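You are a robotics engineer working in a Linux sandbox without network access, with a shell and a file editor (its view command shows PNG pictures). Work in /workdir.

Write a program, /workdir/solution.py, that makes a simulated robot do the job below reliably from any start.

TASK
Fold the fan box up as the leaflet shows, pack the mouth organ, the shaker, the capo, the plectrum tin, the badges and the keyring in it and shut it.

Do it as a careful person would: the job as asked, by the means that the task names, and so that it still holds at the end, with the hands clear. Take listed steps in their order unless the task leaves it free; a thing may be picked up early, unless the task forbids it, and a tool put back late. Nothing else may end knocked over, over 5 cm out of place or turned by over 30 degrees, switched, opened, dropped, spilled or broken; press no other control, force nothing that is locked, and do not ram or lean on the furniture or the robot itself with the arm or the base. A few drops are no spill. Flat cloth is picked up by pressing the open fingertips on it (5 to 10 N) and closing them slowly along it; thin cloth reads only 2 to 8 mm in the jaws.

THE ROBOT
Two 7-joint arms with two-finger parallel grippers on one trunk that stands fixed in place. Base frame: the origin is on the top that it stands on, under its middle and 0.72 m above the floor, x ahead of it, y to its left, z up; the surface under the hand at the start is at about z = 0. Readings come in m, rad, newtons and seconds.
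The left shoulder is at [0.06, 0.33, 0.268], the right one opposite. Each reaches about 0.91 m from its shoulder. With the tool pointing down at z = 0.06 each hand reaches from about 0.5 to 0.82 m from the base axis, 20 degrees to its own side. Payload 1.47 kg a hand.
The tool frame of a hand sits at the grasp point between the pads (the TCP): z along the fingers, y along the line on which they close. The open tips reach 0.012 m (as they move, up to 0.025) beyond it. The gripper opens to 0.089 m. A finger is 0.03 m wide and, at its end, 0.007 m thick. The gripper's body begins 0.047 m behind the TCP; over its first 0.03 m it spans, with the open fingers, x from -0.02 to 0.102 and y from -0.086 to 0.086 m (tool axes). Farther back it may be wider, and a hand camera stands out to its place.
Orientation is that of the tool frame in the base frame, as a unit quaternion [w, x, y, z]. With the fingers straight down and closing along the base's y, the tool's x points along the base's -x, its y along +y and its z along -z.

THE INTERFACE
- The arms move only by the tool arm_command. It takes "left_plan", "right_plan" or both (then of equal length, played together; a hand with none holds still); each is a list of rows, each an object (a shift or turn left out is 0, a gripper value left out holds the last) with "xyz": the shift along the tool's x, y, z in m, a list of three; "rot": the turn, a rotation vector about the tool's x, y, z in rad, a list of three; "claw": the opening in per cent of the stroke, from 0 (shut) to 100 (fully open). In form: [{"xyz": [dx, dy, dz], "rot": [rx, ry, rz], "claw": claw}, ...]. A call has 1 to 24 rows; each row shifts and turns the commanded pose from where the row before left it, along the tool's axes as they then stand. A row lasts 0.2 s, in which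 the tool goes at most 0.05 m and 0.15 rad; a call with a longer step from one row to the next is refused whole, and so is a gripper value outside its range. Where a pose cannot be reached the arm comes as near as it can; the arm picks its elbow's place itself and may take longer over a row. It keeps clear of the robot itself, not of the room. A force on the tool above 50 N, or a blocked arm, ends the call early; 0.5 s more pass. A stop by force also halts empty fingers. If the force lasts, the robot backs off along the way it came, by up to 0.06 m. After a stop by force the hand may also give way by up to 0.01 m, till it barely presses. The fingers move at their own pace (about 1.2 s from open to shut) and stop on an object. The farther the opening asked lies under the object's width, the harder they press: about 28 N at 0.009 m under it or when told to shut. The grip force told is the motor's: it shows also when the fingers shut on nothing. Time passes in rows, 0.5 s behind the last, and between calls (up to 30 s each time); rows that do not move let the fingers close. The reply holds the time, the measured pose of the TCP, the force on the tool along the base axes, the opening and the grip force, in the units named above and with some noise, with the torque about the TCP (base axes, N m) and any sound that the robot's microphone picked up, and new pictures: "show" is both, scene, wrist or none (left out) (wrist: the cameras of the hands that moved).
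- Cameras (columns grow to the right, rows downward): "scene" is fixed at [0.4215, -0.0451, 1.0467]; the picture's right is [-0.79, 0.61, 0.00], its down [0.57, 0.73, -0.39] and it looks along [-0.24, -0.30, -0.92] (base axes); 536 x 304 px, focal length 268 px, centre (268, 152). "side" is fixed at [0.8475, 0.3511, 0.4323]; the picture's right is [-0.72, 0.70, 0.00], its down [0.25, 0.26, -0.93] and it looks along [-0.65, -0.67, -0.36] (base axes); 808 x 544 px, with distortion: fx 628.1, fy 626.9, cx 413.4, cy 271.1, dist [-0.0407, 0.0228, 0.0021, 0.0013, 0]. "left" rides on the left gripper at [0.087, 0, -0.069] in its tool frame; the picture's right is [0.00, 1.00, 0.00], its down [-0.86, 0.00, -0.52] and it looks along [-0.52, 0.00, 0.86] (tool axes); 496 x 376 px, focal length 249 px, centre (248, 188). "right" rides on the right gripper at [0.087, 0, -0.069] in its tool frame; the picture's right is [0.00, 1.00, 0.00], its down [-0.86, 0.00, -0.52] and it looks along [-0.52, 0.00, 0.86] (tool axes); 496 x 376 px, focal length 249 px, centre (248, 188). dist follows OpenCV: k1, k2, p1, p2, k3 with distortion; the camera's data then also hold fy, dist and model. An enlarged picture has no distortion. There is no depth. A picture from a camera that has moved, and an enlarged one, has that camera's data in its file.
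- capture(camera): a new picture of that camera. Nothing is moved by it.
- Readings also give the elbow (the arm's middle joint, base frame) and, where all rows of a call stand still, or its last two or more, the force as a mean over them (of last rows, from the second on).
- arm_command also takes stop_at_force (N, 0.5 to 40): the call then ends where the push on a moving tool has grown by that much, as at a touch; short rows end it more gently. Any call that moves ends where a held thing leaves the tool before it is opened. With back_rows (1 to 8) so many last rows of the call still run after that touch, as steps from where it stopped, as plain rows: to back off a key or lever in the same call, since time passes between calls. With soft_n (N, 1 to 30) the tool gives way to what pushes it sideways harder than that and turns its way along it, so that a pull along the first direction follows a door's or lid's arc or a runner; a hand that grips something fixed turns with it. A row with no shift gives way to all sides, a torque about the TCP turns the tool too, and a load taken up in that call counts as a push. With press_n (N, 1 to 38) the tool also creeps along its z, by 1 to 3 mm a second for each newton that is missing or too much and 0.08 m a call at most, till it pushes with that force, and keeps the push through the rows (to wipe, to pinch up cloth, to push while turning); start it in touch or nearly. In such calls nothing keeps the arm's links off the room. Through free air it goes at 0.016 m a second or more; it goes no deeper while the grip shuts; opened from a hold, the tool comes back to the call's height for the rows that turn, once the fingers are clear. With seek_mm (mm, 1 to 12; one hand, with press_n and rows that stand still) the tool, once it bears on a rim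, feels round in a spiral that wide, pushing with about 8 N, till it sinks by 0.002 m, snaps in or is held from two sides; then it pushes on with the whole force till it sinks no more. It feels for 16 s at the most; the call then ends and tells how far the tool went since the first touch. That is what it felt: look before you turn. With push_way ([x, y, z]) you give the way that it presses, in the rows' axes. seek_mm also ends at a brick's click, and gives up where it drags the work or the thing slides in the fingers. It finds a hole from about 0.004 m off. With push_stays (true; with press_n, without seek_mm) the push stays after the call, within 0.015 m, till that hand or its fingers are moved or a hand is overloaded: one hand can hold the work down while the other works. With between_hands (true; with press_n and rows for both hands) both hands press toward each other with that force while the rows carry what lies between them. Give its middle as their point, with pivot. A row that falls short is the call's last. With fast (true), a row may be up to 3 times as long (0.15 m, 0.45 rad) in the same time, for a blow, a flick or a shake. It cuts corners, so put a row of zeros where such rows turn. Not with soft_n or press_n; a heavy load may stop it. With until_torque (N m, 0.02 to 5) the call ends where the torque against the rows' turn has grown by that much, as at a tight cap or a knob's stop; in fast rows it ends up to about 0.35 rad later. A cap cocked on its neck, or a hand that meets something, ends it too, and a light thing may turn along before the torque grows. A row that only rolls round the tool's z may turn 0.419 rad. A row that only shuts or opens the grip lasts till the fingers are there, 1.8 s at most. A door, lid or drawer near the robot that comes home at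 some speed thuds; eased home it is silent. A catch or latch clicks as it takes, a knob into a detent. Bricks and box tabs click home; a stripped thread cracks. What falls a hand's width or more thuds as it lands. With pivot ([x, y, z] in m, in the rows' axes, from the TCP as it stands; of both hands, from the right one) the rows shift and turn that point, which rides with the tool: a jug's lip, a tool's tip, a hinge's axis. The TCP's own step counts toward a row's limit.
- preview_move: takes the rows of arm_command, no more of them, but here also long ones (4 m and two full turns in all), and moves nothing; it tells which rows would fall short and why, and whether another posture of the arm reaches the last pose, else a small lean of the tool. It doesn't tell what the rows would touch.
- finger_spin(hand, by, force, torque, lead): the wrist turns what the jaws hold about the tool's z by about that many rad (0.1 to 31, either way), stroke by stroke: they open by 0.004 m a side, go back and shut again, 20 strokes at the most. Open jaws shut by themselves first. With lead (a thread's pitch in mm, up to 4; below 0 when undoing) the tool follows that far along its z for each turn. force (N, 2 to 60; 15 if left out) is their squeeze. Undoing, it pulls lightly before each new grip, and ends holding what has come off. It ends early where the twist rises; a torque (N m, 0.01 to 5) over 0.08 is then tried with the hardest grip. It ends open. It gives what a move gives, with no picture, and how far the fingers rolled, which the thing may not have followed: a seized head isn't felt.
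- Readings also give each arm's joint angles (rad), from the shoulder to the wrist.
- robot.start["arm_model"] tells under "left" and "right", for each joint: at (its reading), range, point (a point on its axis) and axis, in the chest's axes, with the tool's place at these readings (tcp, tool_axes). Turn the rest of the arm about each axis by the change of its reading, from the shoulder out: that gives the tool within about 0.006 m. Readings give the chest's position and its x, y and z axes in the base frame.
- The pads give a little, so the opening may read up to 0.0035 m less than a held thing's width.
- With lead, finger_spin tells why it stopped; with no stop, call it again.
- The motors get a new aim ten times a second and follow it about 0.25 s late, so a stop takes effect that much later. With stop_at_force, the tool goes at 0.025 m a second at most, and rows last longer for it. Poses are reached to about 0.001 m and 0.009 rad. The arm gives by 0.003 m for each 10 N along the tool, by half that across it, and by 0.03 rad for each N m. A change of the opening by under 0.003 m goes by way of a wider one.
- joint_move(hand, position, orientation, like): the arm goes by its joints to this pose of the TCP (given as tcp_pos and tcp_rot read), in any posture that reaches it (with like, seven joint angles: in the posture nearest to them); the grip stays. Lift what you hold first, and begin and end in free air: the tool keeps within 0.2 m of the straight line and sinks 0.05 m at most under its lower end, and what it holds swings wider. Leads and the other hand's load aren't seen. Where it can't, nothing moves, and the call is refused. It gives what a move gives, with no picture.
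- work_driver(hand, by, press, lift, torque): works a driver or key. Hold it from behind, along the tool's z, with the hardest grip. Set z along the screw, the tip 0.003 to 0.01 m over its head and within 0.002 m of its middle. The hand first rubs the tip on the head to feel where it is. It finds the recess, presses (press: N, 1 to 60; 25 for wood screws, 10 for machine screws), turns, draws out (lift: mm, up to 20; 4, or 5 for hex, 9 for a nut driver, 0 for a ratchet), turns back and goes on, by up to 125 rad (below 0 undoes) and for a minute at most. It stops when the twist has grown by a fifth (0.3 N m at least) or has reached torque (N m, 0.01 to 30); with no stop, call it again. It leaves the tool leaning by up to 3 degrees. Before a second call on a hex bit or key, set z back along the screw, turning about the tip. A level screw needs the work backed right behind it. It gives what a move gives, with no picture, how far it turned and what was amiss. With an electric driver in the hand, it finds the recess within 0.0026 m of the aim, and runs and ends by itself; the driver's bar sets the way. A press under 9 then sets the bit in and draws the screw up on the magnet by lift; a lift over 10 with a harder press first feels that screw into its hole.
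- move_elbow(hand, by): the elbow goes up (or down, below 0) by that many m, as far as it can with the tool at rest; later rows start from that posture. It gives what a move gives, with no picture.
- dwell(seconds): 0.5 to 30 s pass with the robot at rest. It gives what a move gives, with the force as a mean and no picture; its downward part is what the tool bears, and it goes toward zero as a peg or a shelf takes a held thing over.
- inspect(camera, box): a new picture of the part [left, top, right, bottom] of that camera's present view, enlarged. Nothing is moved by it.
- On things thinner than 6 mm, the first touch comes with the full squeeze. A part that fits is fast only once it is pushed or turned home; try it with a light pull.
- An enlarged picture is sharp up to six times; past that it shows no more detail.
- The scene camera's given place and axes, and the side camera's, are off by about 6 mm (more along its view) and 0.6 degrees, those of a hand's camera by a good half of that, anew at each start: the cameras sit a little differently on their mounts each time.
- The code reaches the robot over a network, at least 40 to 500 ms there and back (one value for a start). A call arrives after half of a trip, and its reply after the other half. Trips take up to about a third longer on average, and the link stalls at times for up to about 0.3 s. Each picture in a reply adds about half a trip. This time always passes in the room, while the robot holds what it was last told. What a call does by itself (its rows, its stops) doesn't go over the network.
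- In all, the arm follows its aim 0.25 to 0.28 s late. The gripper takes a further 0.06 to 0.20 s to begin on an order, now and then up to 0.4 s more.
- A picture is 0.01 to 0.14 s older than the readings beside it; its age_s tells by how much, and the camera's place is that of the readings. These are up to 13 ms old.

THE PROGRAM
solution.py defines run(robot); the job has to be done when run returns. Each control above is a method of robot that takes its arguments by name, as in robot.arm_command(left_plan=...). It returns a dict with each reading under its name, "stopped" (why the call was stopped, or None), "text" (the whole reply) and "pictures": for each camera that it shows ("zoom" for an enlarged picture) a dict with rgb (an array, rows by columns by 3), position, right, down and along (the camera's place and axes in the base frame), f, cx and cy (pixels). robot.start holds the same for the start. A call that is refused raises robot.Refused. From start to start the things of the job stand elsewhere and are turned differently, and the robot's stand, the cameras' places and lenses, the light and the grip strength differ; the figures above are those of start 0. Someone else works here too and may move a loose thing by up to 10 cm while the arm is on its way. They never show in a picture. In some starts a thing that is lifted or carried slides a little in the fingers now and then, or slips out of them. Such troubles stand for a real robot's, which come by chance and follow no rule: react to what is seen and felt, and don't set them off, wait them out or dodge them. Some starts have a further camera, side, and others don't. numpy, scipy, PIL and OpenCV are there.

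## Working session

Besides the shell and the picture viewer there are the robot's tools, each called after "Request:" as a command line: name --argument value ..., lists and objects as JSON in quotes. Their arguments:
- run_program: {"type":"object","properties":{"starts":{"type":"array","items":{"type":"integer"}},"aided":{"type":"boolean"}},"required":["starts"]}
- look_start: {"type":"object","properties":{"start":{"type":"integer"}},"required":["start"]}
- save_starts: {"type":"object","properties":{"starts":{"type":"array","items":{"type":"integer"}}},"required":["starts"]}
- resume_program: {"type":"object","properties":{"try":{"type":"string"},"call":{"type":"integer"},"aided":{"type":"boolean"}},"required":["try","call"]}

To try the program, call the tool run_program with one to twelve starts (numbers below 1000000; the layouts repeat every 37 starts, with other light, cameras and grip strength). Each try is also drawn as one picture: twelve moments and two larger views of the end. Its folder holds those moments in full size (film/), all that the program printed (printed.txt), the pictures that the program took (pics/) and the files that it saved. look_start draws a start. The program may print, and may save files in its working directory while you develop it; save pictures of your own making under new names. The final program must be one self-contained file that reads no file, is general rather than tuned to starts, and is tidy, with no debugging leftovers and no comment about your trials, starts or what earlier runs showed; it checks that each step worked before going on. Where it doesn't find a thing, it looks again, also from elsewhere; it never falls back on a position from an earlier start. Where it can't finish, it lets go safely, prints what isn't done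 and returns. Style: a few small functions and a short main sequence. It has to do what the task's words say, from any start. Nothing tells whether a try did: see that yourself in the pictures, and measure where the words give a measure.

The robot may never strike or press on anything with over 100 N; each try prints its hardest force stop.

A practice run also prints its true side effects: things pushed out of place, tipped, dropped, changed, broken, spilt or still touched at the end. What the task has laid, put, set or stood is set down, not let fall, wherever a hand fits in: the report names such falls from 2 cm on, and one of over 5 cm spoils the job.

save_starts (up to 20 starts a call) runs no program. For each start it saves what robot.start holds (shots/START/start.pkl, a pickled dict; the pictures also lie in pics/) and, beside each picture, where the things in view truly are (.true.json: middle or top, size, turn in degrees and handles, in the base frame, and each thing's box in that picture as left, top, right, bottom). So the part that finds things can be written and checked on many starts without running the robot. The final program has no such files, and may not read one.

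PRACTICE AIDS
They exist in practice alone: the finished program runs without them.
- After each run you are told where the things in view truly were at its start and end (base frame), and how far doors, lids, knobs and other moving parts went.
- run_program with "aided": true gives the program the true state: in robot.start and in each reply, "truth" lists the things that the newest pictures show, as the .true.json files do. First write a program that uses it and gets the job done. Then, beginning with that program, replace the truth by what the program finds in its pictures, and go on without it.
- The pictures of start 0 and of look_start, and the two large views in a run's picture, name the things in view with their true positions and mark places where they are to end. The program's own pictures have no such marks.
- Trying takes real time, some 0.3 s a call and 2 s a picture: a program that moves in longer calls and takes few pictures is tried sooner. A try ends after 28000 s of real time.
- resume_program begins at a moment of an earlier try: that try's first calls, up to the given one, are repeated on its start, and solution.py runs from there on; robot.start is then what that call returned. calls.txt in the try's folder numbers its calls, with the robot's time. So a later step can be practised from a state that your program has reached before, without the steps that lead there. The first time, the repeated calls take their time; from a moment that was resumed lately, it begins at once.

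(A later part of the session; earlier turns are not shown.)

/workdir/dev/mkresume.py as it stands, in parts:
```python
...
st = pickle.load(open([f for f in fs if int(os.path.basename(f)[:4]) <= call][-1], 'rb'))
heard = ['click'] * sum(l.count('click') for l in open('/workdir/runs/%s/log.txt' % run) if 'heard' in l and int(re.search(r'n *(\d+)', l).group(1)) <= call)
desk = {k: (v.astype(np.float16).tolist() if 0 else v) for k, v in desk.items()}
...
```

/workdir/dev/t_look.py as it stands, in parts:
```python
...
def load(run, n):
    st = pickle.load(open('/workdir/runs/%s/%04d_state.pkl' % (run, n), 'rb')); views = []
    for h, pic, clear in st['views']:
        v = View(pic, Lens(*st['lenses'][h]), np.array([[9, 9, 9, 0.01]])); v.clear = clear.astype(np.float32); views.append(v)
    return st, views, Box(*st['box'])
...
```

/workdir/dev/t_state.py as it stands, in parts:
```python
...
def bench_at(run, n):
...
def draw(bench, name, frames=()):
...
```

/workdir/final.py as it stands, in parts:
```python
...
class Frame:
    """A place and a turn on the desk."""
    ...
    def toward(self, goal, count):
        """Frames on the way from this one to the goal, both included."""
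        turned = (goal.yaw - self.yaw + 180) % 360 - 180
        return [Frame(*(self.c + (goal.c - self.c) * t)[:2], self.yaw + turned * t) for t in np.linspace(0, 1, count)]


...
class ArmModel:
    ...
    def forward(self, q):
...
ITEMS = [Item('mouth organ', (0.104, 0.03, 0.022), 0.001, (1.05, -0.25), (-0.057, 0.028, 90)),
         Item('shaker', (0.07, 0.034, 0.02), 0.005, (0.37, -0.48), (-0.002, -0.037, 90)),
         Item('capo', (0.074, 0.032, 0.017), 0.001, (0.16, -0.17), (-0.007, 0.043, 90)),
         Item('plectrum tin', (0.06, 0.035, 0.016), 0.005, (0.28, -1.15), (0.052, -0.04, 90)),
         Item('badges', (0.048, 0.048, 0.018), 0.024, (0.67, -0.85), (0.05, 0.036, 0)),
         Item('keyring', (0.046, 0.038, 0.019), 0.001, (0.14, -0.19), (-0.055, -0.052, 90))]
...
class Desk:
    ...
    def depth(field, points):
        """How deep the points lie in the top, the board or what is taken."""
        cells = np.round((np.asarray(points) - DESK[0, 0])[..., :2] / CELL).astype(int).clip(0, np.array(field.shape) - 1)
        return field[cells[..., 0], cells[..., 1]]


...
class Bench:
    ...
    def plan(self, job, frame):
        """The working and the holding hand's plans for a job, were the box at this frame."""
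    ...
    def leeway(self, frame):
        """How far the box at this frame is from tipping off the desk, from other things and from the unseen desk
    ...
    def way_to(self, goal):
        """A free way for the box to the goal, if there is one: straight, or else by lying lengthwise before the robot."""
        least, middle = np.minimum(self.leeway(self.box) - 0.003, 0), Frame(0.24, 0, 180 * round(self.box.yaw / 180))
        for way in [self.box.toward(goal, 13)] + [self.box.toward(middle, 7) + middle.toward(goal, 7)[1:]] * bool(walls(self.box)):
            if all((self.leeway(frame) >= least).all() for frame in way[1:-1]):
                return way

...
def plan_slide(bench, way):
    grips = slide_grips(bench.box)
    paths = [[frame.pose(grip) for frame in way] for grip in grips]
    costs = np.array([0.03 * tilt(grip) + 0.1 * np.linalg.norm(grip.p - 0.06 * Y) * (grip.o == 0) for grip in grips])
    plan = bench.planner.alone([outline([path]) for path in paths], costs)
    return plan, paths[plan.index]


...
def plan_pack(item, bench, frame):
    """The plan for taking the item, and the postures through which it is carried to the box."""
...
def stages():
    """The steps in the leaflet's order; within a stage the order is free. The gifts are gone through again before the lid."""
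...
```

```bash
cd /workdir; cat show.sh pk.sh; cat dev/trace.py; ./show.sh 065_start7 | cut -c1-220 | tail -80
```

```text
#!/bin/bash
# show.sh RUN [from n] [to n]
grep -v "check\|route\|left the tool;\|stopped \[" /workdir/runs/$1/log.txt | awk -v a=${2:-0} -v b=${3:-99999} '{n=substr($0,8,4)+0} n>=a&&n<=b' | sed -E 's/^t *[0-9]+ //; s/ fw=90[0-9/]* rim=85[0-9/]* iw=95[0-9/]*/ LOCK/; s/ (rs|ls|rfe|lfe)=90(\/(89|90))?\b//g; s/\(stopped in row ([0-9]+) [^:]*: (.{40}).*/row \1 \2/; s/agree /a/; s/ real [0-9]+//; s/([0-9]\.[0-9]{3})[0-9]/\1/g; s/right/r/g; s/left/l/g; s/  +/ /g' | cut -c1-${W:-170}
#!/bin/bash
# pk.sh RUN a b : packing log, item scores under .4 left out
./show.sh $1 $2 $3 | grep -vE "item [a-z ]+ -?0\.[0-3]" | sed -E 's/ LOCK//; s/ (rbe|lbe|rw|lw|flap)=[0-9/]*//g; s/ item / /; s/, /,/g' | cut -c1-110


# ================================================================ development overlay
import time as _time, pickle as _pickle, traceback as _tb
from PIL import Image
np.set_printoptions(suppress=True, precision=4, linewidth=200)
_F, _B, TRUTH, _T0 = [], [], {}, _time.time()
SHORT = {n: ''.join(w[0] for w in n.split()) for n in NAMES}; SHORT.update({'lid': 'lid', 'flap': 'flap', 'rim': 'rim'})
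TRUE_NAME = {'rim': 'wall top', 'flap': 'lid flap', 'left wing': 'left lid wing', 'right wing': 'right lid wing'}
def log(*a, loud=False):
    if not _F: _F.append(open('log.txt', 'w'))
    s = 't%4.0f n%3d ' % (_B[0].arms.reading['time'] if _B else 0, _N[0]) + ' '.join(str(x) for x in a)
    _F[0].write(s + '\n'); _F[0].flush()
    if loud: print(s[:150])
_N = [0]
def _wrap(owner, name, after=None, before=None):
    table = globals() if owner is None else None
    f = table[name] if table else getattr(owner, name)
    def g(*a, **k):
        if before: before(*a, **k)
        r = f(*a, **k)
        if after: after(r, *a, **k)
        return r
    table.__setitem__(name, g) if table else setattr(owner, name, g)
Frame.__repr__ = lambda f: '(%.4f, %.4f, %.1f)' % (f.c[0], f.c[1], f.yaw)
def _trouble(self, *a): Exception.__init__(self, *a); log('TROUBLE', *a)
Trouble.__init__ = _trouble
_wrap(Bench, '__init__', after=lambda r, b, robot: _B.append(b))
def _called(r, arms, control, **k):
    _N[0] += 1
    for t in r.get('truth') or []: TRUTH[t['name']] = dict(t, n=_N[0])
    for l in r['text'].split('\n'):
        if 'heard' in l or 'short' in l: log('     ', l[:200])
    if r.get('stopped'): log('      stopped', [x for x in k if 'plan' in x] or control, r['stopped'][:160])
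    if control in ('arm_command', 'joint_move'):
        _C.append('n%d t%.0f %s %s ' % (_N[0], r['time'], control[:5], [x[0] + str(len(v)) for x, v in k.items() if 'plan' in x] or k['hand'][0]) + ' | '.join(
            '%s p%s F%s o%.4f' % (h[0], np.array(r[h + '_tcp_pos']), arms.force(h), r[h + '_opening']) for h in HANDS) + '\n')
        open('moves.txt', 'a').write(_C[-1])
_C = []
_wrap(Arms, 'call', after=_called)
_V, _D = [], []
def _pic(view, bench, hand): _V.append((_N[0], hand, view))
_wrap(Bench, 'picture', after=_pic)
def _overlay(view, box):
    im = view.picture['rgb'].copy(); m, k, px, n, off, c = seen_edges(view, box, 3)
    for p, o, cc in zip(px.round().astype(int), off, c): im[p[1], p[0]] = (255, 255, 0) if cc > 0.2 else (255, 0, 0)
    return im
def _known(r, bench, box):
    t = TRUTH.get('fan box'); fresh = lambda t: t and t['n'] > _N[0] - 3
    s = ' '.join('%s=%.0f' % (SHORT[n], box[n]) + ('/%.0f' % tt['now'] if fresh(tt) else '') for n in NAMES[1:]
                 for tt in [TRUTH.get('fan box ' + TRUE_NAME.get(n, n))] if abs(box[n]) > 3 or fresh(tt) and abs(tt['now']) > 3)
    views = [v for n, h, v in _V[-2:] if n > _N[0] - 2]
    log('  box', box, 'agree %.2f' % agreement(views, box) if views else '', '' if not fresh(t) else 'err %s %.1f' % (((box.c - t['centre'])[:2] * 1000).round(1), (box.yaw - t['yaw'] + 180) % 360 - 180), s)
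    if views: Image.fromarray(np.hstack([_overlay(v, box) for v in views])).save('%04d_look.jpg' % _N[0], quality=92)
    _pickle.dump(dict(box=(*box.c[:2], box.yaw, box.angles), lenses={h: tuple(l) for h, l in bench.lenses.items()}, desk=None if _D else _D.append(1) or bench.desk.__dict__, squared=bench.pressed, heard=bench.arms.heard,
                      places={i.name: (*p.c[:2], p.yaw) for i, p in bench.places.items()}, truth=TRUTH,
                      views=[(h, v.picture, v.clear.astype(np.float16)) for n, h, v in _V[-2:]]), open('%04d_state.pkl' % _N[0], 'wb'))
    del _V[:-2]
_wrap(Bench, 'know', after=_known)
def _planned(r, bench, job, *a):
    pass
def _reach(bench, job, *a):
    w, h = bench.plan(job, bench.box); log('  plan', w.hand, w.index, h and h.index, 'room %.3f' % w.room)
_wrap(None, 'hold_and_reach', before=_reach)
_wrap(None, 'work_through', before=lambda b, stage, later: log('STAGE', [s.name for s in stage], 'real %.0f' % (_time.time() - _T0)))
_wrap(Bench, 'station', after=lambda r, b, steps, *a: log('  station', [s.name for s in steps], '%.3f' % r[0], r[1] and r[1][-1], 'real %.0f' % (_time.time() - _T0)))
_wrap(None, 'push_edge', after=lambda r, b, hand, *a: log('    edge', r and round(r, 4), b.arms.force(hand)))
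_wrap(None, 'find_item', after=lambda r, v, item, *a: log('    item', item.name, '%.2f' % r[0], r[1], TRUTH.get(item.name, {}).get('centre', ''), TRUTH.get(item.name, {}).get('yaw', '')))
_wrap(None, 'take_up', before=lambda b, item, plan: log('  take', item.name, plan.hand, plan.index, 'room %.3f' % plan.room))
_wrap(Bench, 'check', after=lambda r, b, hand, reach: log('    check %d %.2f' % (reach, agreement([_V[-1][2]], b.box, reach))))
_wrap(Arms, 'route', after=lambda r, arms, hand, q: len(r) != 1 and log('    route', hand, len(r)))
_wrap(None, 'set_down', before=lambda arms, hand, pose: log('    over %.2f' % agreement([_V[-1][2]], _B[0].box, 8)), after=lambda r, arms, hand, pose: log('    set down', r, '%.4f' % (arms.pose(hand).p[2] - pose.p[2])))
_run = run
def run(robot):
    try: _run(robot)
    except Exception: log(_tb.format_exc()); print(_tb.format_exc()[-600:])
    log('END real %.0f' % (_time.time() - _T0), loud=True)
n266 plan r 0 None room 0.064
n281 box (0.376, 0.117, 53.2) a0.94 err [0.3 0.3] 0.2 fw=38/35 rim=18/43 iw=23/1 rs=82/83 rfe=81 rbe=80/80 ls=85/84 lfe=82/83 lbe=80/79
n281 STAGE ['r side', 'l side']
n281 plan l 3 None room 0.072
n295 box (0.376, 0.117, 53.0) a0.95 err [0.5 0.8] 0.0 fw=38/35 rim=19/43 iw=23/1 rs=89/90 rfe=84 rbe=80/80 ls=85/84 lfe=82/83 lbe=80/79
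n295 plan r 0 None room 0.038
n308 box (0.376, 0.117, 53.0) a0.94 err [-0.6 -0.3] 0.0 fw=37/35 rim=19/43 iw=23/1 rs=88/90 rfe=84 rbe=80/80 ls=92/90 lfe=84/85 lbe=80/79
n308 STAGE ['tabs']
n308 plan r 1 23 room 0.043
n345 heard: click, click
n351 box (0.377, 0.120, 53.8) a0.95 err [0.9 0.6] -0.2 LOCK rbe=79/79 lbe=80/79
n351 STAGE ['r back ear', 'l back ear']
n351 plan r 0 25 room 0.059
n374 box (0.377, 0.120, 53.8) a0.95 err [ 0.9 -0.1] -0.2 LOCK rbe=78/79 lbe=87/86
n374 plan l 8 40 room 0.026
n399 box (0.377, 0.119, 53.6) a0.95 err [ 0.3 -0.2] -0.4 LOCK rbe=87/88 lbe=87/86
n399 STAGE ['r wing', 'l wing']
n399 plan l 2 33 room 0.017
n420 edge 0.002 [ 8.63 17.63 4.51]
n444 box (0.376, 0.116, 53.6) a0.96 err [ 0.8 -0.1] -0.4 LOCK rbe=86/88 rw=101 lbe=86/86
n444 station ['l wing', 'flap', 'back wall'] 0.002 (0.380, 0.120, 33.6)
n444 station ['l wing'] 0.031 (0.400, 0.080, 53.6)
n459 box (0.400, 0.079, 53.2) a0.96 err [ 1.3 -0.4] 0.2 LOCK rbe=86/88 rw=101 lbe=85/86
n459 plan r 1 22 room 0.031
n479 edge 0.003 [ -6.96 -14.32 11.87]
n503 box (0.399, 0.079, 53.2) a0.88 err [ 1.4 -1.1] 0.2 LOCK rbe=87/88 rw=100 lbe=86/86 lw=104
n503 STAGE ['flap']
n503 station ['flap', 'back wall', 'mouth organ'] 0.004 (0.380, 0.120, 33.2)
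n503 station ['flap'] 0.020 (0.380, 0.240, 133.2)
n518 box (0.381, 0.241, 133.2) a0.89 err [1.6 1. ] 0.2 LOCK rbe=86 rw=104 lbe=84/86 lw=98/100
n518 plan r 7 54 room 0.021
n537 edge 0.0 [-12.29 -10.05 16.26]
n549 box (0.381, 0.241, 133.3) a0.87 err [1.5 0.8] 0.3 LOCK flap=38 rbe=86 rw=104 lbe=84/86 lw=99/100
n549 STAGE ['back wall']
n549 station ['back wall', 'mouth organ', 'shaker'] 0.000 (0.360, 0.200, 123.3)
n549 station ['back wall'] 0.000 (0.380, 0.240, 133.3)
n549 station ['back wall'] 0.000 (0.380, 0.240, 133.3)
n549 TROUBLE there is no place at which the arms have room for the back wall
n555 box (0.381, 0.240, 133.3) a0.91 err [ 1.3 -0.3] 0.3 LOCK flap=42 rbe=87/88 rw=99 lbe=86/86 lw=100/100
n555 station ['back wall', 'mouth organ', 'shaker'] 0.000 (0.360, 0.200, 123.3)
n555 station ['back wall'] 0.000 (0.380, 0.240, 133.3)
n555 station ['back wall'] 0.000 (0.380, 0.240, 133.3)
n555 TROUBLE there is no place at which the arms have room for the back wall
n561 box (0.381, 0.240, 133.3) a0.91 err [ 1.4 -0.4] 0.3 LOCK flap=42 rbe=87/88 rw=98 lbe=86/86 lw=99/100
n561 station ['back wall', 'mouth organ', 'shaker'] 0.000 (0.360, 0.200, 123.3)
n561 station ['back wall'] 0.000 (0.380, 0.240, 133.3)
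n561 station ['back wall'] 0.000 (0.380, 0.240, 133.3)
n561 TROUBLE there is no place at which the arms have room for the back wall
n567 box (0.381, 0.240, 133.3) a0.91 err [ 1.3 -0.4] 0.3 LOCK flap=42 rbe=87/88 rw=98 lbe=86/86 lw=99/100
n567 station ['back wall', 'mouth organ', 'shaker'] 0.000 (0.360, 0.200, 123.3)
n567 station ['back wall'] 0.000 (0.380, 0.240, 133.3)
n567 station ['back wall'] 0.000 (0.380, 0.240, 133.3)
n567 TROUBLE there is no place at which the arms have room for the back wall
n573 box (0.381, 0.240, 133.3) a0.92 err [ 1.3 -0.2] 0.3 LOCK flap=42 rbe=87/88 rw=98 lbe=86/86 lw=100/100
n573 station ['back wall', 'mouth organ', 'shaker'] 0.000 (0.360, 0.200, 123.3)
n573 station ['back wall'] 0.000 (0.380, 0.240, 133.3)
n573 station ['back wall'] 0.000 (0.380, 0.240, 133.3)
n573 TROUBLE there is no place at which the arms have room for the back wall
n579 box (0.381, 0.240, 133.3) a0.91 err [ 1.3 -0.5] 0.3 LOCK flap=42 rbe=86/88 rw=98 lbe=85/86 lw=99/100
n579 station ['back wall', 'mouth organ', 'shaker'] 0.000 (0.360, 0.200, 123.3)
n579 station ['back wall'] 0.000 (0.380, 0.240, 133.3)
n579 station ['back wall'] 0.000 (0.380, 0.240, 133.3)
n579 TROUBLE there is no place at which the arms have room for the back wall
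n585 box (0.381, 0.240, 133.3) a0.92 err [ 1.3 -0.3] 0.3 LOCK flap=43 rbe=87/88 rw=98 lbe=86/86 lw=100/100
n585 station ['back wall', 'mouth organ', 'shaker'] 0.000 (0.360, 0.200, 123.3)
n585 station ['back wall'] 0.000 (0.380, 0.240, 133.3)
n585 station ['back wall'] 0.000 (0.380, 0.240, 133.3)
n585 TROUBLE there is no place at which the arms have room for the back wall
n591 box (0.381, 0.241, 133.3) a0.91 err [ 1.1 -0. ] 0.3 LOCK flap=42 rbe=87/88 rw=99 lbe=86/86 lw=99/100
n591 station ['back wall', 'mouth organ', 'shaker'] 0.000 (0.360, 0.200, 123.3)
n591 station ['back wall'] 0.000 (0.380, 0.240, 133.3)
n591 station ['back wall'] 0.000 (0.380, 0.240, 133.3)
n591 TROUBLE there is no place at which the arms have room for the back wall
n597 box (0.381, 0.240, 133.3) a0.91 err [ 1.1 -0.3] 0.3 LOCK flap=42 rbe=87/88 rw=98 lbe=86/86 lw=99/100
n597 station ['back wall', 'mouth organ', 'shaker'] 0.000 (0.360, 0.200, 123.3)
n597 station ['back wall'] 0.000 (0.380, 0.240, 133.3)
n597 station ['back wall'] 0.000 (0.380, 0.240, 133.3)
n597 TROUBLE there is no place at which the arms have room for the back wall
n599 TROUBLE there is no place at which the arms have room for the back wall
n599 END
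```

```bash
cd /workdir; ./show.sh 065_start10 700 860 | cut -c1-220 | tail -80; ls runs/065_start10 | head -80
```

```text
n723 box (0.199, 0.120, 202.4) a0.91 err [0.3 1.1] -0.6 LOCK rbe=83/88 rw=105/101 lbe=85/90 lw=98
n723 STAGE ['flap']
n723 plan r 12 113 room 0.027
n740 edge 0.0 [ 9.64 -23.31 4.41]
n752 box (0.199, 0.122, 202.0) a0.89 err [0.6 1.9] 0.0 LOCK flap=42 rbe=82/88 rw=105/101 lbe=85/90 lw=98
n752 STAGE ['back wall']
n752 station ['back wall', 'mouth organ', 'shaker'] 0.010 (0.280, 0.040, 172.0)
n752 station ['back wall'] 0.023 (0.240, -0.080, 202.0)
n767 box (0.237, -0.078, 202.0) a0.80 err [-0.5 1.8] -0.0 LOCK flap=47 rbe=86 rw=105 lbe=87/90 lw=104/102
n767 plan r 4 31 room 0.023
n789 r hand out of reach, approached as far as the arm can: row 15 (row 15: the arm would meet the other arm; short by 0.01 m and 0.035 rad)
n789 TROUBLE the r hand was stopped (fell short)
n791 TROUBLE the l arm finds no way
n797 box (0.239, -0.076, 201.0) a0.85 err [2.3 1.6] -1.0 LOCK bw=24 lid=6/9 flap=41/44 rbe=82/88 rw=107/101 lbe=86 lw=100/102
n797 STAGE ['mouth organ']
n800 item mouth organ 0.82 (0.231, 0.665, 174.0) [0.23, 0.663, 0.019] 174.0
n800 item shaker 0.84 (0.207, 0.506, 174.0) [0.207, 0.505, 0.018] 175.0
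n800 item capo 0.72 (0.219, 0.584, 171.0) [0.219, 0.584, 0.017] 170.0
n800 item plectrum tin 0.89 (0.122, 0.678, 168.0) [0.122, 0.679, 0.016] 169.0
n800 item badges 0.66 (0.098, 0.521, 0.0) [0.098, 0.521, 0.017] 172.0
n800 item keyring 0.95 (0.110, 0.600, 177.0) [0.11, 0.6, 0.018] 176.0
n800 station ['mouth organ', 'shaker', 'capo'] 0.000 (0.300, -0.080, 181.0)
n800 station ['mouth organ'] 0.020 (0.220, 0.000, 201.0)
n817 box (0.220, -0.000, 200.7) a0.92 err [0.2 0.7] -0.3 LOCK bw=20 lid=12/9 flap=38/44 rbe=83/88 rw=106/101 lbe=86 lw=99/102
n819 item mouth organ 0.81 (0.231, 0.663, 174.0) [0.23, 0.663, 0.019] 174.0
n819 item shaker 0.83 (0.207, 0.506, 174.0) [0.207, 0.505, 0.018] 175.0
n819 item capo 0.73 (0.219, 0.584, 171.0) [0.219, 0.584, 0.017] 170.0
n819 item plectrum tin 0.89 (0.122, 0.678, 168.0) [0.122, 0.679, 0.016] 169.0
n819 item badges 0.67 (0.098, 0.521, 0.0) [0.098, 0.521, 0.017] 172.0
n819 item keyring 0.94 (0.110, 0.600, 174.0) [0.11, 0.6, 0.018] 176.0
n819 take mouth organ l 145 room 0.020
n824 item mouth organ 0.84 (0.230, 0.663, 174.0) [0.23, 0.663, 0.019] 174.0
n836 box (0.220, -0.000, 200.8) a0.93 err [0.5 0.8] -0.2 LOCK bw=20 lid=12/9 flap=38/44 rbe=84/88 rw=105/101 lbe=87 lw=100/102
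n839 item mouth organ 0.15 (0.189, 0.507, 174.0) [0.452, 0.296, 0.011] 139.0
n839 item shaker 0.83 (0.207, 0.506, 174.0) [0.207, 0.505, 0.018] 175.0
n839 item capo 0.73 (0.219, 0.584, 171.0) [0.219, 0.584, 0.017] 170.0
n839 item plectrum tin 0.89 (0.122, 0.678, 168.0) [0.122, 0.679, 0.016] 169.0
n839 item badges 0.67 (0.098, 0.521, 0.0) [0.098, 0.521, 0.017] 172.0
n839 item keyring 0.94 (0.110, 0.600, 177.0) [0.11, 0.6, 0.018] 176.0
n842 item mouth organ 0.16 (0.238, 0.101, 21.0) [0.452, 0.296, 0.011] 139.0
n846 item mouth organ 0.15 (0.240, 0.098, 21.0) [0.452, 0.296, 0.011] 139.0
n849 item mouth organ 0.17 (0.411, 0.750, 0.0) [0.452, 0.296, 0.011] 139.0
n852 item mouth organ 0.14 (0.278, 0.535, 81.0) [0.452, 0.296, 0.011] 139.0
n855 item mouth organ 0.15 (0.177, 0.730, 177.0) [0.452, 0.296, 0.011] 139.0
n858 item mouth organ 0.12 (0.200, -0.238, 96.0) [0.452, 0.296, 0.011] 139.0
n858 TROUBLE the mouth organ is not to be seen
0028_look.jpg
0028_state.pkl
0073_look.jpg
0073_state.pkl
0088_look.jpg
0088_state.pkl
0134_look.jpg
0134_state.pkl
0175_look.jpg
0175_state.pkl
0190_look.jpg
0190_state.pkl
0229_look.jpg
0229_state.pkl
0244_look.jpg
0244_state.pkl
0266_look.jpg
0266_state.pkl
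0281_look.jpg
0281_state.pkl
0304_look.jpg
0304_state.pkl
0319_look.jpg
0319_state.pkl
0343_look.jpg
0343_state.pkl
0359_look.jpg
0359_state.pkl
0385_look.jpg
0385_state.pkl
0423_look.jpg
0423_state.pkl
0439_look.jpg
0439_state.pkl
0452_look.jpg
0452_state.pkl
0467_look.jpg
0467_state.pkl
0480_look.jpg
0480_state.pkl
0495_look.jpg
0495_state.pkl
0539_look.jpg
0539_state.pkl
0554_look.jpg
0554_state.pkl
0579_look.jpg
0579_state.pkl
0601_look.jpg
0601_state.pkl
0617_look.jpg
0617_state.pkl
0663_look.jpg
0663_state.pkl
0678_look.jpg
0678_state.pkl
0723_look.jpg
0723_state.pkl
0752_look.jpg
0752_state.pkl
0767_look.jpg
0767_state.pkl
0797_look.jpg
0797_state.pkl
0817_look.jpg
0817_state.pkl
0836_look.jpg
0836_state.pkl
0866_look.jpg
0866_state.pkl
0894_look.jpg
0894_state.pkl
0922_look.jpg
0922_state.pkl
0950_look.jpg
0950_state.pkl
0978_look.jpg
0978_state.pkl
1006_look.jpg
1006_state.pkl
```

```bash
cd /workdir; cat dev/t_state.py; cat sq.sh; cat dev/seqall.py dev/t_seq.py; grep -E "^n(82[4-9]|83[0-2]) " runs/065_start10/moves.txt | cut -c1-200; ls runs/065_start10 | tail -22; grep -E "station|STAGE" runs/065_start10/log.txt | cut -c1-130 | head -60
```

```text
import pickle, glob, types, sys, time, os
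exec(open('/workdir/dev/t_seq.py').read().split("if __name__")[0])
def bench_at(run, n):
    start = int(run.split('start')[1])
    st = pickle.load(open('/workdir/shots/%d/start.pkl' % start, 'rb'))
    fs = sorted(glob.glob('/workdir/runs/%s/*_state.pkl' % run))
    desk = pickle.load(open(fs[0], 'rb'))['desk']
    s = pickle.load(open([f for f in fs if int(os.path.basename(f)[:4]) <= n][-1], 'rb'))
    bench = Bench(types.SimpleNamespace(start=st)); bench.desk = Desk.__new__(Desk); bench.desk.__dict__.update(desk)
    bench.know(Box(*s['box'])); bench.truth = s['truth']; bench.state = s
    return bench
def draw(bench, name, frames=()):
    d = bench.desk; im = np.zeros(d.top.shape + (3,), np.uint8); im[d.top > 0] = (120, 90, 50); im[d.taken > 0] = (90, 90, 160)
    im = cv2.resize(im, None, fx=3, fy=3, interpolation=cv2.INTER_NEAREST)
    def px(p): return tuple(int(v) for v in ((np.asarray(p) - DESK[0, 0])[[1, 0]] / CELL * 3))
    for p in bench.box.points(): cv2.circle(im, px(p), 1, (0, 200, 200), -1)
    for f in frames:
        for p in bench.box.at(f).points()[::2]: cv2.circle(im, px(p), 1, (255, 255, 0), -1)
    for a in bench.planner.arms.values(): cv2.circle(im, px(a.foot), 36, (255, 255, 255), 1)
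    cv2.imwrite(name, im[::-1, ::-1, ::-1])
#!/bin/bash
export OMP_NUM_THREADS=1 OPENBLAS_NUM_THREADS=1
python3 /tmp/seqall.py $1 > /tmp/s1.txt 2>&1 & python3 /tmp/seqall.py $2 > /tmp/s2.txt 2>&1; wait
cat /tmp/s1.txt /tmp/s2.txt | sed -E 's/right /r/g; s/left /l/g; s/front ear/fe/g; s/back ear/be/g; s/SLIDE \((0\.[0-9]{2})0, (-?0\.[0-9]{2})0,/SL (\1 \2/g; s/0\.0([0-9][0-9]) \|/\1/g; s/mouth |plectrum | wall//g' | tr -d '\n' | sed -E 's/start/\nstart/g; s/  +/ /g'
exec(open('/workdir/dev/t_state.py').read())
_bench_of = bench_of
def bench_of(n):
    runs = sorted(glob.glob('/workdir/runs/06[1-9]_start%d' % n))
    runs = [r for r in runs if glob.glob(r + '/00[0-4]?_state.pkl')]
    if not runs: return _bench_of(n)
    run = os.path.basename(runs[-1]); first = int(os.path.basename(sorted(glob.glob(runs[-1] + '/*_state.pkl'))[0])[:4])
    b = bench_at(run, first)
    for it in ITEMS:
        t = b.truth.get(it.name)
        if t: b.places[it] = Frame(*t['centre'][:2], t['yaw'])
    return b
for n in sys.argv[1:]: sequence(int(n))
import pickle, json, glob, types, sys, time
exec(open('/workdir/final.py').read())
Frame.__repr__ = lambda f: '(%.3f, %.3f, %.0f)' % (f.c[0], f.c[1], f.yaw)
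AFTER = {'right side': {'right side': 93, 'right front ear': -42, 'right back ear': -42}, 'left side': {'left side': 93, 'left front ear': -42, 'left back ear': -42},
  **{s + e: {s + e: 85} for s in ('right', 'left') for e in (' front ear', ' back ear')},
  'front wall': {'front wall': 42}, 'inner wall': {'front wall': 42, 'rim': 18, 'inner wall': 46}, 'tabs': {'front wall': 90, 'rim': 85, 'inner wall': 94},
  'right wing': {'right wing': 101}, 'left wing': {'left wing': 101}, 'flap': {'flap': 44}, 'back wall': {'back wall': 35, 'lid': 12}, 'lid': {'back wall': 88, 'lid': 93, 'flap': 87}}
def bench_of(n):
    st = pickle.load(open('/workdir/shots/%d/start.pkl' % n, 'rb'))
    d, b, truth = pickle.load(open('/tmp/desk%d.pkl' % n, 'rb'))
    bench = Bench(types.SimpleNamespace(start=st)); bench.desk = Desk.__new__(Desk); bench.desk.__dict__.update(d)
    bench.know(Box(*b))
    for it in ITEMS:
        t = truth.get(it.name)
        if t: bench.places[it] = Frame(*t['centre'][:2], t['yaw'])
    return bench
def sequence(n):
    bench = bench_of(n); todo = stages(); del todo[17]; out = ['start %d %s' % (n, bench.box)]; t00 = time.time(); slides = 0
    while todo:
        stage = list(todo.pop(0)); tries = 0
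        while stage:
            rooms = sorted([(s.plan(bench, bench.box)[0].room, s) for s in stage], key=lambda r: -r[0]); room, step = rooms[0]
            goal = None
            if room <= ROOM:
                global slide
                got = []; slide = lambda b, way: got.append(way[-1]); t0 = time.time()
                try: bench.make_room([s for _, s in rooms] + sum(todo, []), room)
                except Trouble: got.append(0)
            if room > ROOM or not got:
                out.append('%s %.3f' % (step.name, room)); stage.remove(step)
                if not (step.name.endswith(('side', 'back ear')) and bench.box[step.name] > 0): bench.know(bench.box.folded(AFTER.get(step.name, {})))
            else:
                goal = got[0]
                out.append('\n   (%.3f) SLIDE %s %.0fs' % (room, goal, time.time() - t0)); tries += 1; slides += 1
                if not goal or tries > 3: out.append('FAIL ' + step.name); stage.remove(step); bench.know(bench.box.folded(AFTER.get(step.name, {})))
                else: bench.know(bench.box.at(goal))
    print(' | '.join(out), '\n   slides', slides, 'time %.0f' % (time.time() - t00), flush=True)
if __name__ == '__main__':
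    for n in sys.argv[1:]: sequence(int(n))
n825 t2143 arm_c ['l1'] l p[0.2023 0.6677 0.1505] F[-0.24 -0.29 -0.11] o0.0482 | r p[ 0.3298 -0.4803  0.3598] F[ 0.22 -0.05  0.1 ] o0.0497
n826 t2145 arm_c ['l3'] l p[0.2009 0.6649 0.0675] F[-0.8 -0.8  0.6] o0.0482 | r p[ 0.3298 -0.4803  0.3598] F[ 0.  -0.5 -0.1] o0.0497
n827 t2147 arm_c ['l1'] l p[0.2    0.6654 0.0387] F[-0.1 -0.1  0.9] o0.0482 | r p[ 0.3298 -0.4803  0.3598] F[0.2 0.8 0.3] o0.0497
n828 t2149 arm_c ['l1'] l p[0.2    0.6654 0.0389] F[ 0.12  0.34 -0.17] o0.0300 | r p[ 0.3298 -0.4803  0.3598] F[-0.01  0.05 -0.01] o0.0497
n829 t2154 arm_c ['l24'] l p[0.4099 0.2022 0.0938] F[0.9 1.  0.5] o0.0000 | r p[ 0.3298 -0.4803  0.3598] F[ 0.8 -0.2  0.2] o0.0497
n830 t2156 arm_c ['l1'] l p[0.4099 0.2031 0.0938] F[ 0.17  0.05 -0.1 ] o0.0362 | r p[ 0.3298 -0.4803  0.3598] F[ 0.16  0.   -0.07] o0.0497
n831 t2158 arm_c ['l4'] l p[0.4104 0.203  0.2171] F[ 0.   0.2 -0.5] o0.0362 | r p[ 0.3298 -0.4803  0.3598] F[-0.4  0.7  0.3] o0.0497
n832 t2161 joint l l p[0.3309 0.4791 0.3601] F[-0.1  0.3  0. ] o0.0362 | r p[ 0.3297 -0.4803  0.3598] F[0.2 0.1 0.1] o0.0497
0836_look.jpg
0836_state.pkl
0866_look.jpg
0866_state.pkl
0894_look.jpg
0894_state.pkl
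0922_look.jpg
0922_state.pkl
0950_look.jpg
0950_state.pkl
0978_look.jpg
0978_state.pkl
1006_look.jpg
1006_state.pkl
calls.txt
film
film.png
log.txt
moves.txt
pics
printed.txt
solution.py
t  76 n 28 STAGE ['right side', 'left side'] real 143
t  76 n 28   station ['left side', 'right side', 'right front ear'] 0.000 (0.2400, 0.1200, 166.1) real 169
t  76 n 28   station ['left side'] 0.016 (0.2000, 0.2000, 166.1) real 204
t 198 n 73   station ['right side', 'right front ear', 'left front ear'] 0.000 (0.2800, 0.1200, 166.2) real 339
t 198 n 73   station ['right side'] 0.011 (0.2400, 0.2000, 186.2) real 381
t 259 n 88   station ['right side', 'right front ear', 'left front ear'] 0.000 (0.2800, 0.0800, 176.1) real 461
t 259 n 88   station ['right side'] 0.015 (0.2400, 0.1600, 186.1) real 509
t 374 n134   station ['right side', 'right front ear', 'left front ear'] 0.000 (0.3000, 0.1600, 168.3) real 637
t 374 n134   station ['right side'] 0.008 (0.3200, 0.2800, 128.3) real 696
t 482 n175   station ['right side', 'right front ear', 'left front ear'] 0.000 (0.2800, 0.1200, 172.0) real 825
t 482 n175   station ['right side'] 0.009 (0.2600, 0.1200, 162.0) real 858
t 543 n190   station ['right side', 'right front ear', 'left front ear'] 0.000 (0.2600, 0.1200, 162.1) real 908
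t 543 n190   station ['right side'] 0.010 (0.2600, 0.1200, 162.1) real 917
t 543 n190   station ['right side'] 0.010 (0.2600, 0.1200, 162.1) real 933
t 654 n229 STAGE ['right front ear', 'left front ear'] real 1039
t 654 n229   station ['left front ear', 'right front ear', 'right back ear'] 0.000 (0.3000, 0.1600, 162.5) real 1044
t 654 n229   station ['left front ear'] 0.021 (0.2000, 0.0000, 172.5) real 1046
t 748 n266   station ['right front ear', 'right back ear', 'left back ear'] 0.000 (0.2800, 0.0000, 172.3) real 1141
t 748 n266   station ['right front ear'] 0.020 (0.2600, -0.1600, 162.3) real 1144
t 837 n304 STAGE ['right back ear', 'left back ear'] real 1241
t 837 n304   station ['left back ear', 'right back ear', 'front wall'] 0.000 (0.2800, -0.0800, 172.4) real 1246
t 837 n304   station ['left back ear'] 0.021 (0.2200, -0.0400, 172.4) real 1251
t 935 n343   station ['right back ear', 'front wall', 'inner wall'] 0.000 (0.2800, -0.0400, 172.3) real 1364
t 935 n343   station ['right back ear'] 0.004 (0.2800, 0.0000, 172.3) real 1383
t 935 n343   station ['right back ear'] 0.026 (0.2800, -0.2400, 222.3) real 1421
t1068 n385 STAGE ['front wall'] real 1561
t1148 n423 STAGE ['inner wall'] real 1665
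t1188 n439 STAGE ['right side', 'left side'] real 1722
t1223 n452   station ['right side', 'tabs', 'right back ear'] 0.000 (0.2800, -0.2400, 222.6) real 1764
t1223 n452   station ['right side'] 0.024 (0.3000, -0.2800, 232.6) real 1767
t1296 n480 STAGE ['tabs'] real 1839
t1296 n480   station ['tabs', 'right back ear', 'left back ear'] 0.000 (0.3000, -0.2800, 232.0) real 1848
t1296 n480   station ['tabs'] 0.021 (0.2200, -0.2000, 172.0) real 1862
t1436 n539 STAGE ['right back ear', 'left back ear'] real 2005
t1436 n539   station ['left back ear', 'right back ear', 'right wing'] 0.003 (0.3000, -0.0400, 173.0) real 2017
t1436 n539   station ['left back ear'] 0.038 (0.2800, 0.0400, 173.0) real 2017
t1580 n601 STAGE ['right wing', 'left wing'] real 2146
t1580 n601   station ['left wing', 'right wing', 'flap'] 0.007 (0.3200, 0.2400, 162.9) real 2155
t1580 n601   station ['left wing'] 0.020 (0.2400, 0.0800, 172.9) real 2158
t1714 n663   station ['right wing', 'flap', 'back wall'] 0.006 (0.3000, 0.0000, 182.6) real 2282
t1714 n663   station ['right wing'] 0.019 (0.2000, 0.1200, 202.6) real 2306
t1862 n723 STAGE ['flap'] real 2425
t1918 n752 STAGE ['back wall'] real 2477
t1918 n752   station ['back wall', 'mouth organ', 'shaker'] 0.010 (0.2800, 0.0400, 172.0) real 2480
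t1918 n752   station ['back wall'] 0.023 (0.2400, -0.0800, 202.0) real 2486
t2027 n797 STAGE ['mouth organ'] real 2580
t2044 n800   station ['mouth organ', 'shaker', 'capo'] 0.000 (0.3000, -0.0800, 181.0) real 2630
t2044 n800   station ['mouth organ'] 0.020 (0.2200, 0.0000, 201.0) real 2707
```

```bash
cd /workdir; ./show.sh 065_start10 28 232 | cut -c1-150; cat > /tmp/d7.py <<'E'
exec(open('/workdir/dev/t_state.py').read())
b = bench_at('065_start7', 549); draw(b, '/tmp/d7.png', [Frame(0.38,0.12,33)])
step = stages()[10][0]
for f in [Frame(0.38,0.12,33.3), Frame(0.4,0.08,53.3), Frame(0.36,0.12,23.3), Frame(0.3,0.12,3.3),Frame(0.3,0.0,3.3)]:
    way = b.way_to(f)
    print(f, b.leeway(f).round(3), step.plan(b, f)[0].room, way and len(way), way and plan_slide(b, way)[0].room)
    print('   ', np.array([b.leeway(g) for g in b.box.toward(f, 13)]).min(0).round(3), plan_slide(b, b.box.toward(f,13))[0].room)
E
python3 /tmp/d7.py
```

```text
n 28 box (0.210, 0.158, 166.1) a0.97 err [ 0. -0.3] 0.1 
n 28 STAGE ['r side', 'l side']
n 28 station ['l side', 'r side', 'r front ear'] 0.000 (0.240, 0.120, 166.1)
n 28 station ['l side'] 0.016 (0.200, 0.200, 166.1)
n 28 plan l 15 79 room 0.015
n 51 edge 0.009 [18.14 -1.57 2.41]
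n 73 box (0.211, 0.153, 166.2) a0.88 err [ 0.1 -1. ] 0.2 ls=95/94 lfe=-43/-42 lbe=-44/-42
n 73 station ['r side', 'r front ear', 'l front ear'] 0.000 (0.280, 0.120, 166.2)
n 73 station ['r side'] 0.011 (0.240, 0.200, 186.2)
n 88 box (0.241, 0.199, 186.1) a0.89 err [ 1.1 -1.1] 0.1 ls=92/90 lfe=-40/-42 lbe=-43/-42
n 88 station ['r side', 'r front ear', 'l front ear'] 0.000 (0.280, 0.080, 176.1)
n 88 station ['r side'] 0.015 (0.240, 0.160, 186.1)
n 88 plan l 7 35 room 0.012
n109 edge 0.0 [-16.43 -2.2 0.36]
n134 box (0.245, 0.200, 188.3) a0.91 err [ 0.5 -0.6] 0.3 rs=16 rfe=-19 ls=91/90 lfe=-41/-42 lbe=-43/-42
n134 station ['r side', 'r front ear', 'l front ear'] 0.000 (0.300, 0.160, 168.3)
n134 station ['r side'] 0.008 (0.320, 0.280, 128.3)
n134 plan l 7 35 room 0.011
n175 box (0.253, 0.206, 192.0) a0.92 err [ 0.6 -0. ] -0.0 rs=18 rfe=-15 ls=91/90 lfe=-41/-42 lbe=-42
n175 station ['r side', 'r front ear', 'l front ear'] 0.000 (0.280, 0.120, 172.0)
n175 station ['r side'] 0.009 (0.260, 0.120, 162.0)
n190 box (0.261, 0.123, 162.1) a0.80 err [-0.2 -0.8] 0.1 rs=16/18 ls=91/90 lfe=-42 lbe=-42/-42
n190 station ['r side', 'r front ear', 'l front ear'] 0.000 (0.260, 0.120, 162.1)
n190 station ['r side'] 0.010 (0.260, 0.120, 162.1)
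n190 station ['r side'] 0.010 (0.260, 0.120, 162.1)
n190 plan r 1 18 room 0.008
n229 box (0.259, 0.125, 162.5) a0.84 err [-0.1 -0.5] 0.5 rs=96/95 rfe=-42/-43 rbe=-46 ls=91/90 lfe=-42/-42 lbe=-42/-42
n229 STAGE ['r front ear', 'l front ear']
n229 station ['l front ear', 'r front ear', 'r back ear'] 0.000 (0.300, 0.160, 162.5)
n229 station ['l front ear'] 0.021 (0.200, 0.000, 172.5)
(0.380, 0.120, 33) [0.045 0.02  0.156 0.008] 0.004110910302742965 None None
    [ 0.035  0.009  0.056 -0.058] 0.07381113315172341
(0.400, 0.080, 53) [0.02  0.002 0.107 0.008] -0.061875590300448834 None None
    [ 0.02   0.002  0.064 -0.016] 0.07381113315172341
(0.360, 0.120, 23) [0.07  0.017 0.182 0.04 ] 0.037479489274234945 None None
    [ 0.035  0.009  0.047 -0.063] 0.0686886031180452
(0.300, 0.120, 3) [0.155 0.033 0.221 0.073] 0.025195949400123284 None None
    [ 0.035  0.009  0.021 -0.053] 0.06040835915043464
(0.300, 0.000, 3) [ 0.155 -0.071  0.221  0.073] 0.014429283090859397 None None
    [ 0.035 -0.071  0.021 -0.057] 0.03252140299222554
```

View /tmp/d7.png

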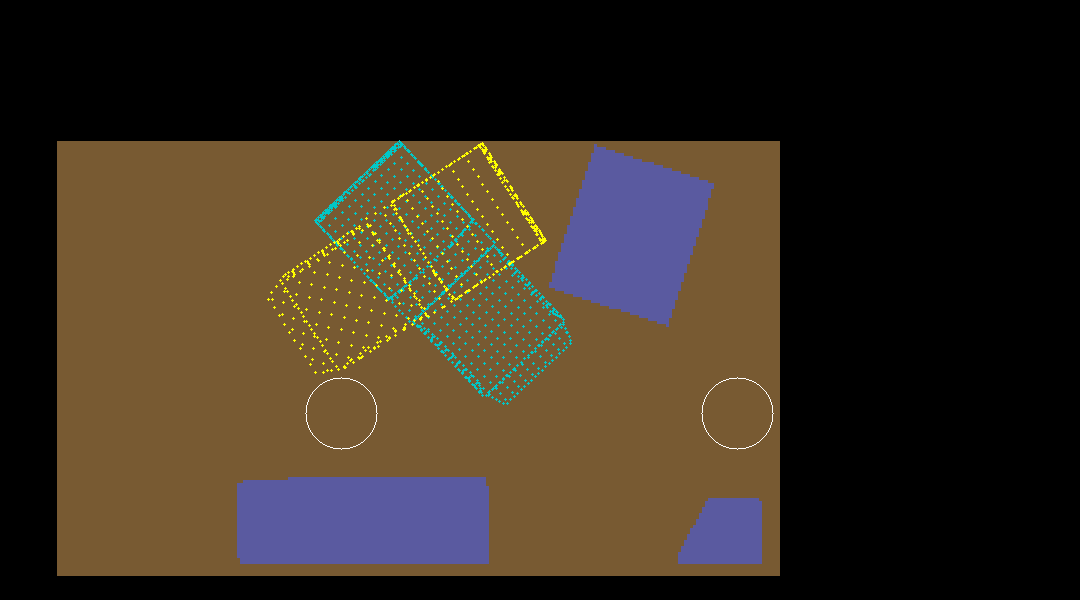

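```bash
cd /workdir; cat > /tmp/d7.py <<'E'
exec(open('/workdir/dev/t_state.py').read())
b = bench_at('065_start7', 549)
step = stages()[10][0]
t0=time.time(); n=0
for yaw in (143, 163, 183, 203, 223):
  for y in (0.2, 0.28, 0.32, 0.36, 0.40, 0.44):
    row=[]
    for x in (0.2, 0.24, 0.28, 0.32, 0.36, 0.4):
        f = Frame(x,y,yaw)
        if b.leeway(f).min() < 0: row.append('    .  '); continue
        way = b.way_to(f); n+=1
        row.append('%6.3f%s' % (step.plan(b, f)[0].room, ' ' if way else 'x'))
    print(yaw, y, ' '.join(row))
print(time.time()-t0, n)
for r in sorted(glob.glob('/workdir/runs/06[1-9]_start*'), key=lambda r: int(r.split('start')[1])):
    if '065' in r or int(r.split('start')[1]) in (0,4,6,8,12,15,16,17):
        fs = sorted(glob.glob(r+'/00[0-4]?_state.pkl'))
        if fs:
            s = pickle.load(open(fs[0],'rb')); print(os.path.basename(r), np.round(s['box'][:3],2), s['desk'] and s['desk']['middle_of_board'].round(2))
E
python3 /tmp/d7.py
```

```text
143 0.2     .       .       .       .       .       .  
143 0.28     .       .       .   -0.079  -0.090      .  
143 0.32     .       .   -0.117  -0.115  -0.142  -0.265 
143 0.36     .       .   -0.117  -0.382  -0.155  -0.220 
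143 0.4     .       .       .   -0.258  -0.292  -0.251 
143 0.44     .       .       .       .   -0.400  -0.372 
163 0.2 -0.013      .       .       .       .       .  
163 0.28     .   -0.061      .       .       .       .  
163 0.32     .   -0.112      .       .       .       .  
163 0.36     .   -0.167  -0.152  -0.196x -0.228x -0.419x
163 0.4     .       .   -0.344  -0.229  -0.326  -0.271x
163 0.44     .       .   -0.312  -0.392  -0.337  -0.339 
183 0.2     .       .       .       .       .       .  
183 0.28     .       .       .       .       .       .  
183 0.32     .       .       .       .       .   -0.172x
183 0.36     .   -0.140x -0.192x -0.196x -0.232x -0.271x
183 0.4     .   -0.198x -0.213x -0.283x -0.351x -0.321x
183 0.44     .   -0.276  -0.274x -0.258x -0.298x -0.451x
203 0.2     .       .       .       .       .       .  
203 0.28     .       .       .       .       .   -0.025x
203 0.32     .       .   -0.063x -0.064x -0.043x -0.044x
203 0.36     .   -0.108x -0.119x -0.084x -0.090x -0.091x
203 0.4     .   -0.176x -0.146x -0.194x -0.197x -0.234x
203 0.44 -0.196x -0.288x -0.164x -0.198x -0.334x -0.265x
223 0.2     .       .       .       .       .   -0.001x
223 0.28     .   -0.057x -0.030x -0.007x -0.013x -0.018x
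223 0.32     .       .   -0.033x -0.025x -0.032x -0.030x
223 0.36     .       .   -0.083x -0.064x -0.061x -0.046x
223 0.4     .   -0.117x -0.103x -0.081x -0.066x -0.062x
223 0.44 -0.134x -0.115x -0.118x -0.141x -0.132x -0.147x
10.18314003944397 93
061_start0 [ 0.32 -0.15 61.11] [ 0.25 -0.53  0.  ]
065_start1 [ 0.26  0.19 38.44] [ 0.28 -0.27  0.  ]
065_start2 [ 0.27  0.19 10.67] [ 0.27 -0.26  0.  ]
065_start3 [0.21 0.11 7.62] [ 0.29 -0.24  0.  ]
063_start4 [2.2000e-01 1.5000e-01 2.0631e+02] [0.13 0.56 0.  ]
061_start4 [2.200e-01 1.500e-01 2.063e+02] [0.12 0.56 0.  ]
065_start5 [ 0.3   0.15 46.21] [ 0.3  -0.21  0.  ]
061_start6 [ 0.31  0.18 50.53] [ 0.32 -0.26  0.  ]
065_start7 [ 0.29  0.23 33.98] [ 0.36 -0.15  0.  ]
063_start8 [1.60e-01 1.30e-01 3.53e+02] [ 0.27 -0.26  0.  ]
061_start8 [1.6000e-01 1.3000e-01 3.5297e+02] [ 0.27 -0.26  0.  ]
065_start9 [ 0.23 -0.08 21.82] [ 0.21 -0.55  0.  ]
065_start10 [2.1000e-01 1.6000e-01 1.6611e+02] [0.17 0.59 0.  ]
065_start11 [0.26 0.01 9.23] [ 0.28 -0.42  0.  ]
065_start13 [2.8000e-01 1.5000e-01 3.2858e+02] [ 0.36 -0.21  0.  ]
065_start14 [ 0.37  0.24 -0.94] [ 0.29 -0.18  0.  ]
063_start15 [7.0000e-02 1.6000e-01 1.7699e+02] [0.28 0.58 0.  ]
061_start15 [7.0000e-02 1.6000e-01 1.7697e+02] [0.28 0.58 0.  ]
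065_start18 [ 0.16 -0.13  6.77] [ 0.1 -0.6  0. ]
065_start19 [  0.24   0.22 196.78] [0.2  0.57 0.  ]
```

```bash
cd /workdir; cat > /tmp/arc.py <<'E'
exec(open('/workdir/dev/t_state.py').read())
for run in ['065_start%d' % n for n in (1,9,10,11,13,14,18,19)]:
    log = open('/workdir/runs/%s/log.txt' % run).read().split('\n')
    first = sorted(glob.glob('/workdir/runs/%s/*_state.pkl' % run))[0]
    out = []
    for l in log:
        if ' take ' in l:
            n = int(l[7:11]); item = [i for i in ITEMS if i.name in l][0]
            b = bench_at(run, n)
            t = [x for x in log if 'item ' + item.name in x and int(x[7:11]) <= n][-1]
            x, y, yaw = eval(t[t.index('('):t.index(')') + 1]); b.places[item] = Frame(x, y, yaw)
            plan, q = plan_pack(item, b, b.box); arm = b.planner.arms[plan.hand]
            p = arm.forward(q)[0]
            out.append('%s d%.2f r%.2f-%.2f' % (plan.hand[0], b.desk.depth(b.desk.top, p).min(), *np.linalg.norm((p - arm.foot)[[0, -1], :2], axis=1)))
    print(run, ' | '.join(out))
E
python3 /tmp/arc.py
```

```text
065_start1 l d0.17 r0.55-0.38 | r d0.09 r0.29-0.40 | l d0.11 r0.63-0.40 | r d0.09 r0.28-0.46 | r d0.07 r0.18-0.43 | r d0.05 r0.20-0.48 | r d0.16 r0.17-0.36
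065_start9 r d0.02 r0.27-0.41 | r d-0.03 r0.35-0.40 | r d-0.04 r0.30-0.46 | r d0.01 r0.18-0.43 | r d-0.07 r0.29-0.49 | r d0.05 r0.23-0.36
065_start10 l d0.09 r0.37-0.38
065_start11 r d0.02 r0.24-0.42 | r d0.02 r0.25-0.42 | r d0.06 r0.19-0.41 | r d0.04 r0.22-0.44 | r d-0.04 r0.33-0.44 | r d-0.00 r0.29-0.49 | r d0.04 r0.30-0.35
065_start13 r d0.10 r0.28-0.53 | l d0.19 r0.53-0.40 | l d0.17 r0.57-0.40 | l d0.11 r0.61-0.43 | r d0.08 r0.38-0.41 | l d0.10 r0.56-0.47 | l d0.09 r0.64-0.34
065_start14 l d0.18 r0.49-0.38 | l d0.10 r0.56-0.46 | l d0.15 r0.52-0.38 | l d0.05 r0.58-0.49 | l d0.07 r0.65-0.41 | l d0.14 r0.62-0.45
065_start18 r d-0.05 r0.22-0.43 | r d-0.05 r0.27-0.41 | r d-0.08 r0.24-0.47 | r d-0.10 r0.32-0.44 | r d-0.14 r0.36-0.50 | r d-0.05 r0.33-0.37
065_start19 l d0.19 r0.33-0.48 | l d0.21 r0.19-0.41 | l d0.22 r0.25-0.44 | l d0.09 r0.37-0.36 | l d0.16 r0.26-0.39 | l d0.14 r0.30-0.46
```

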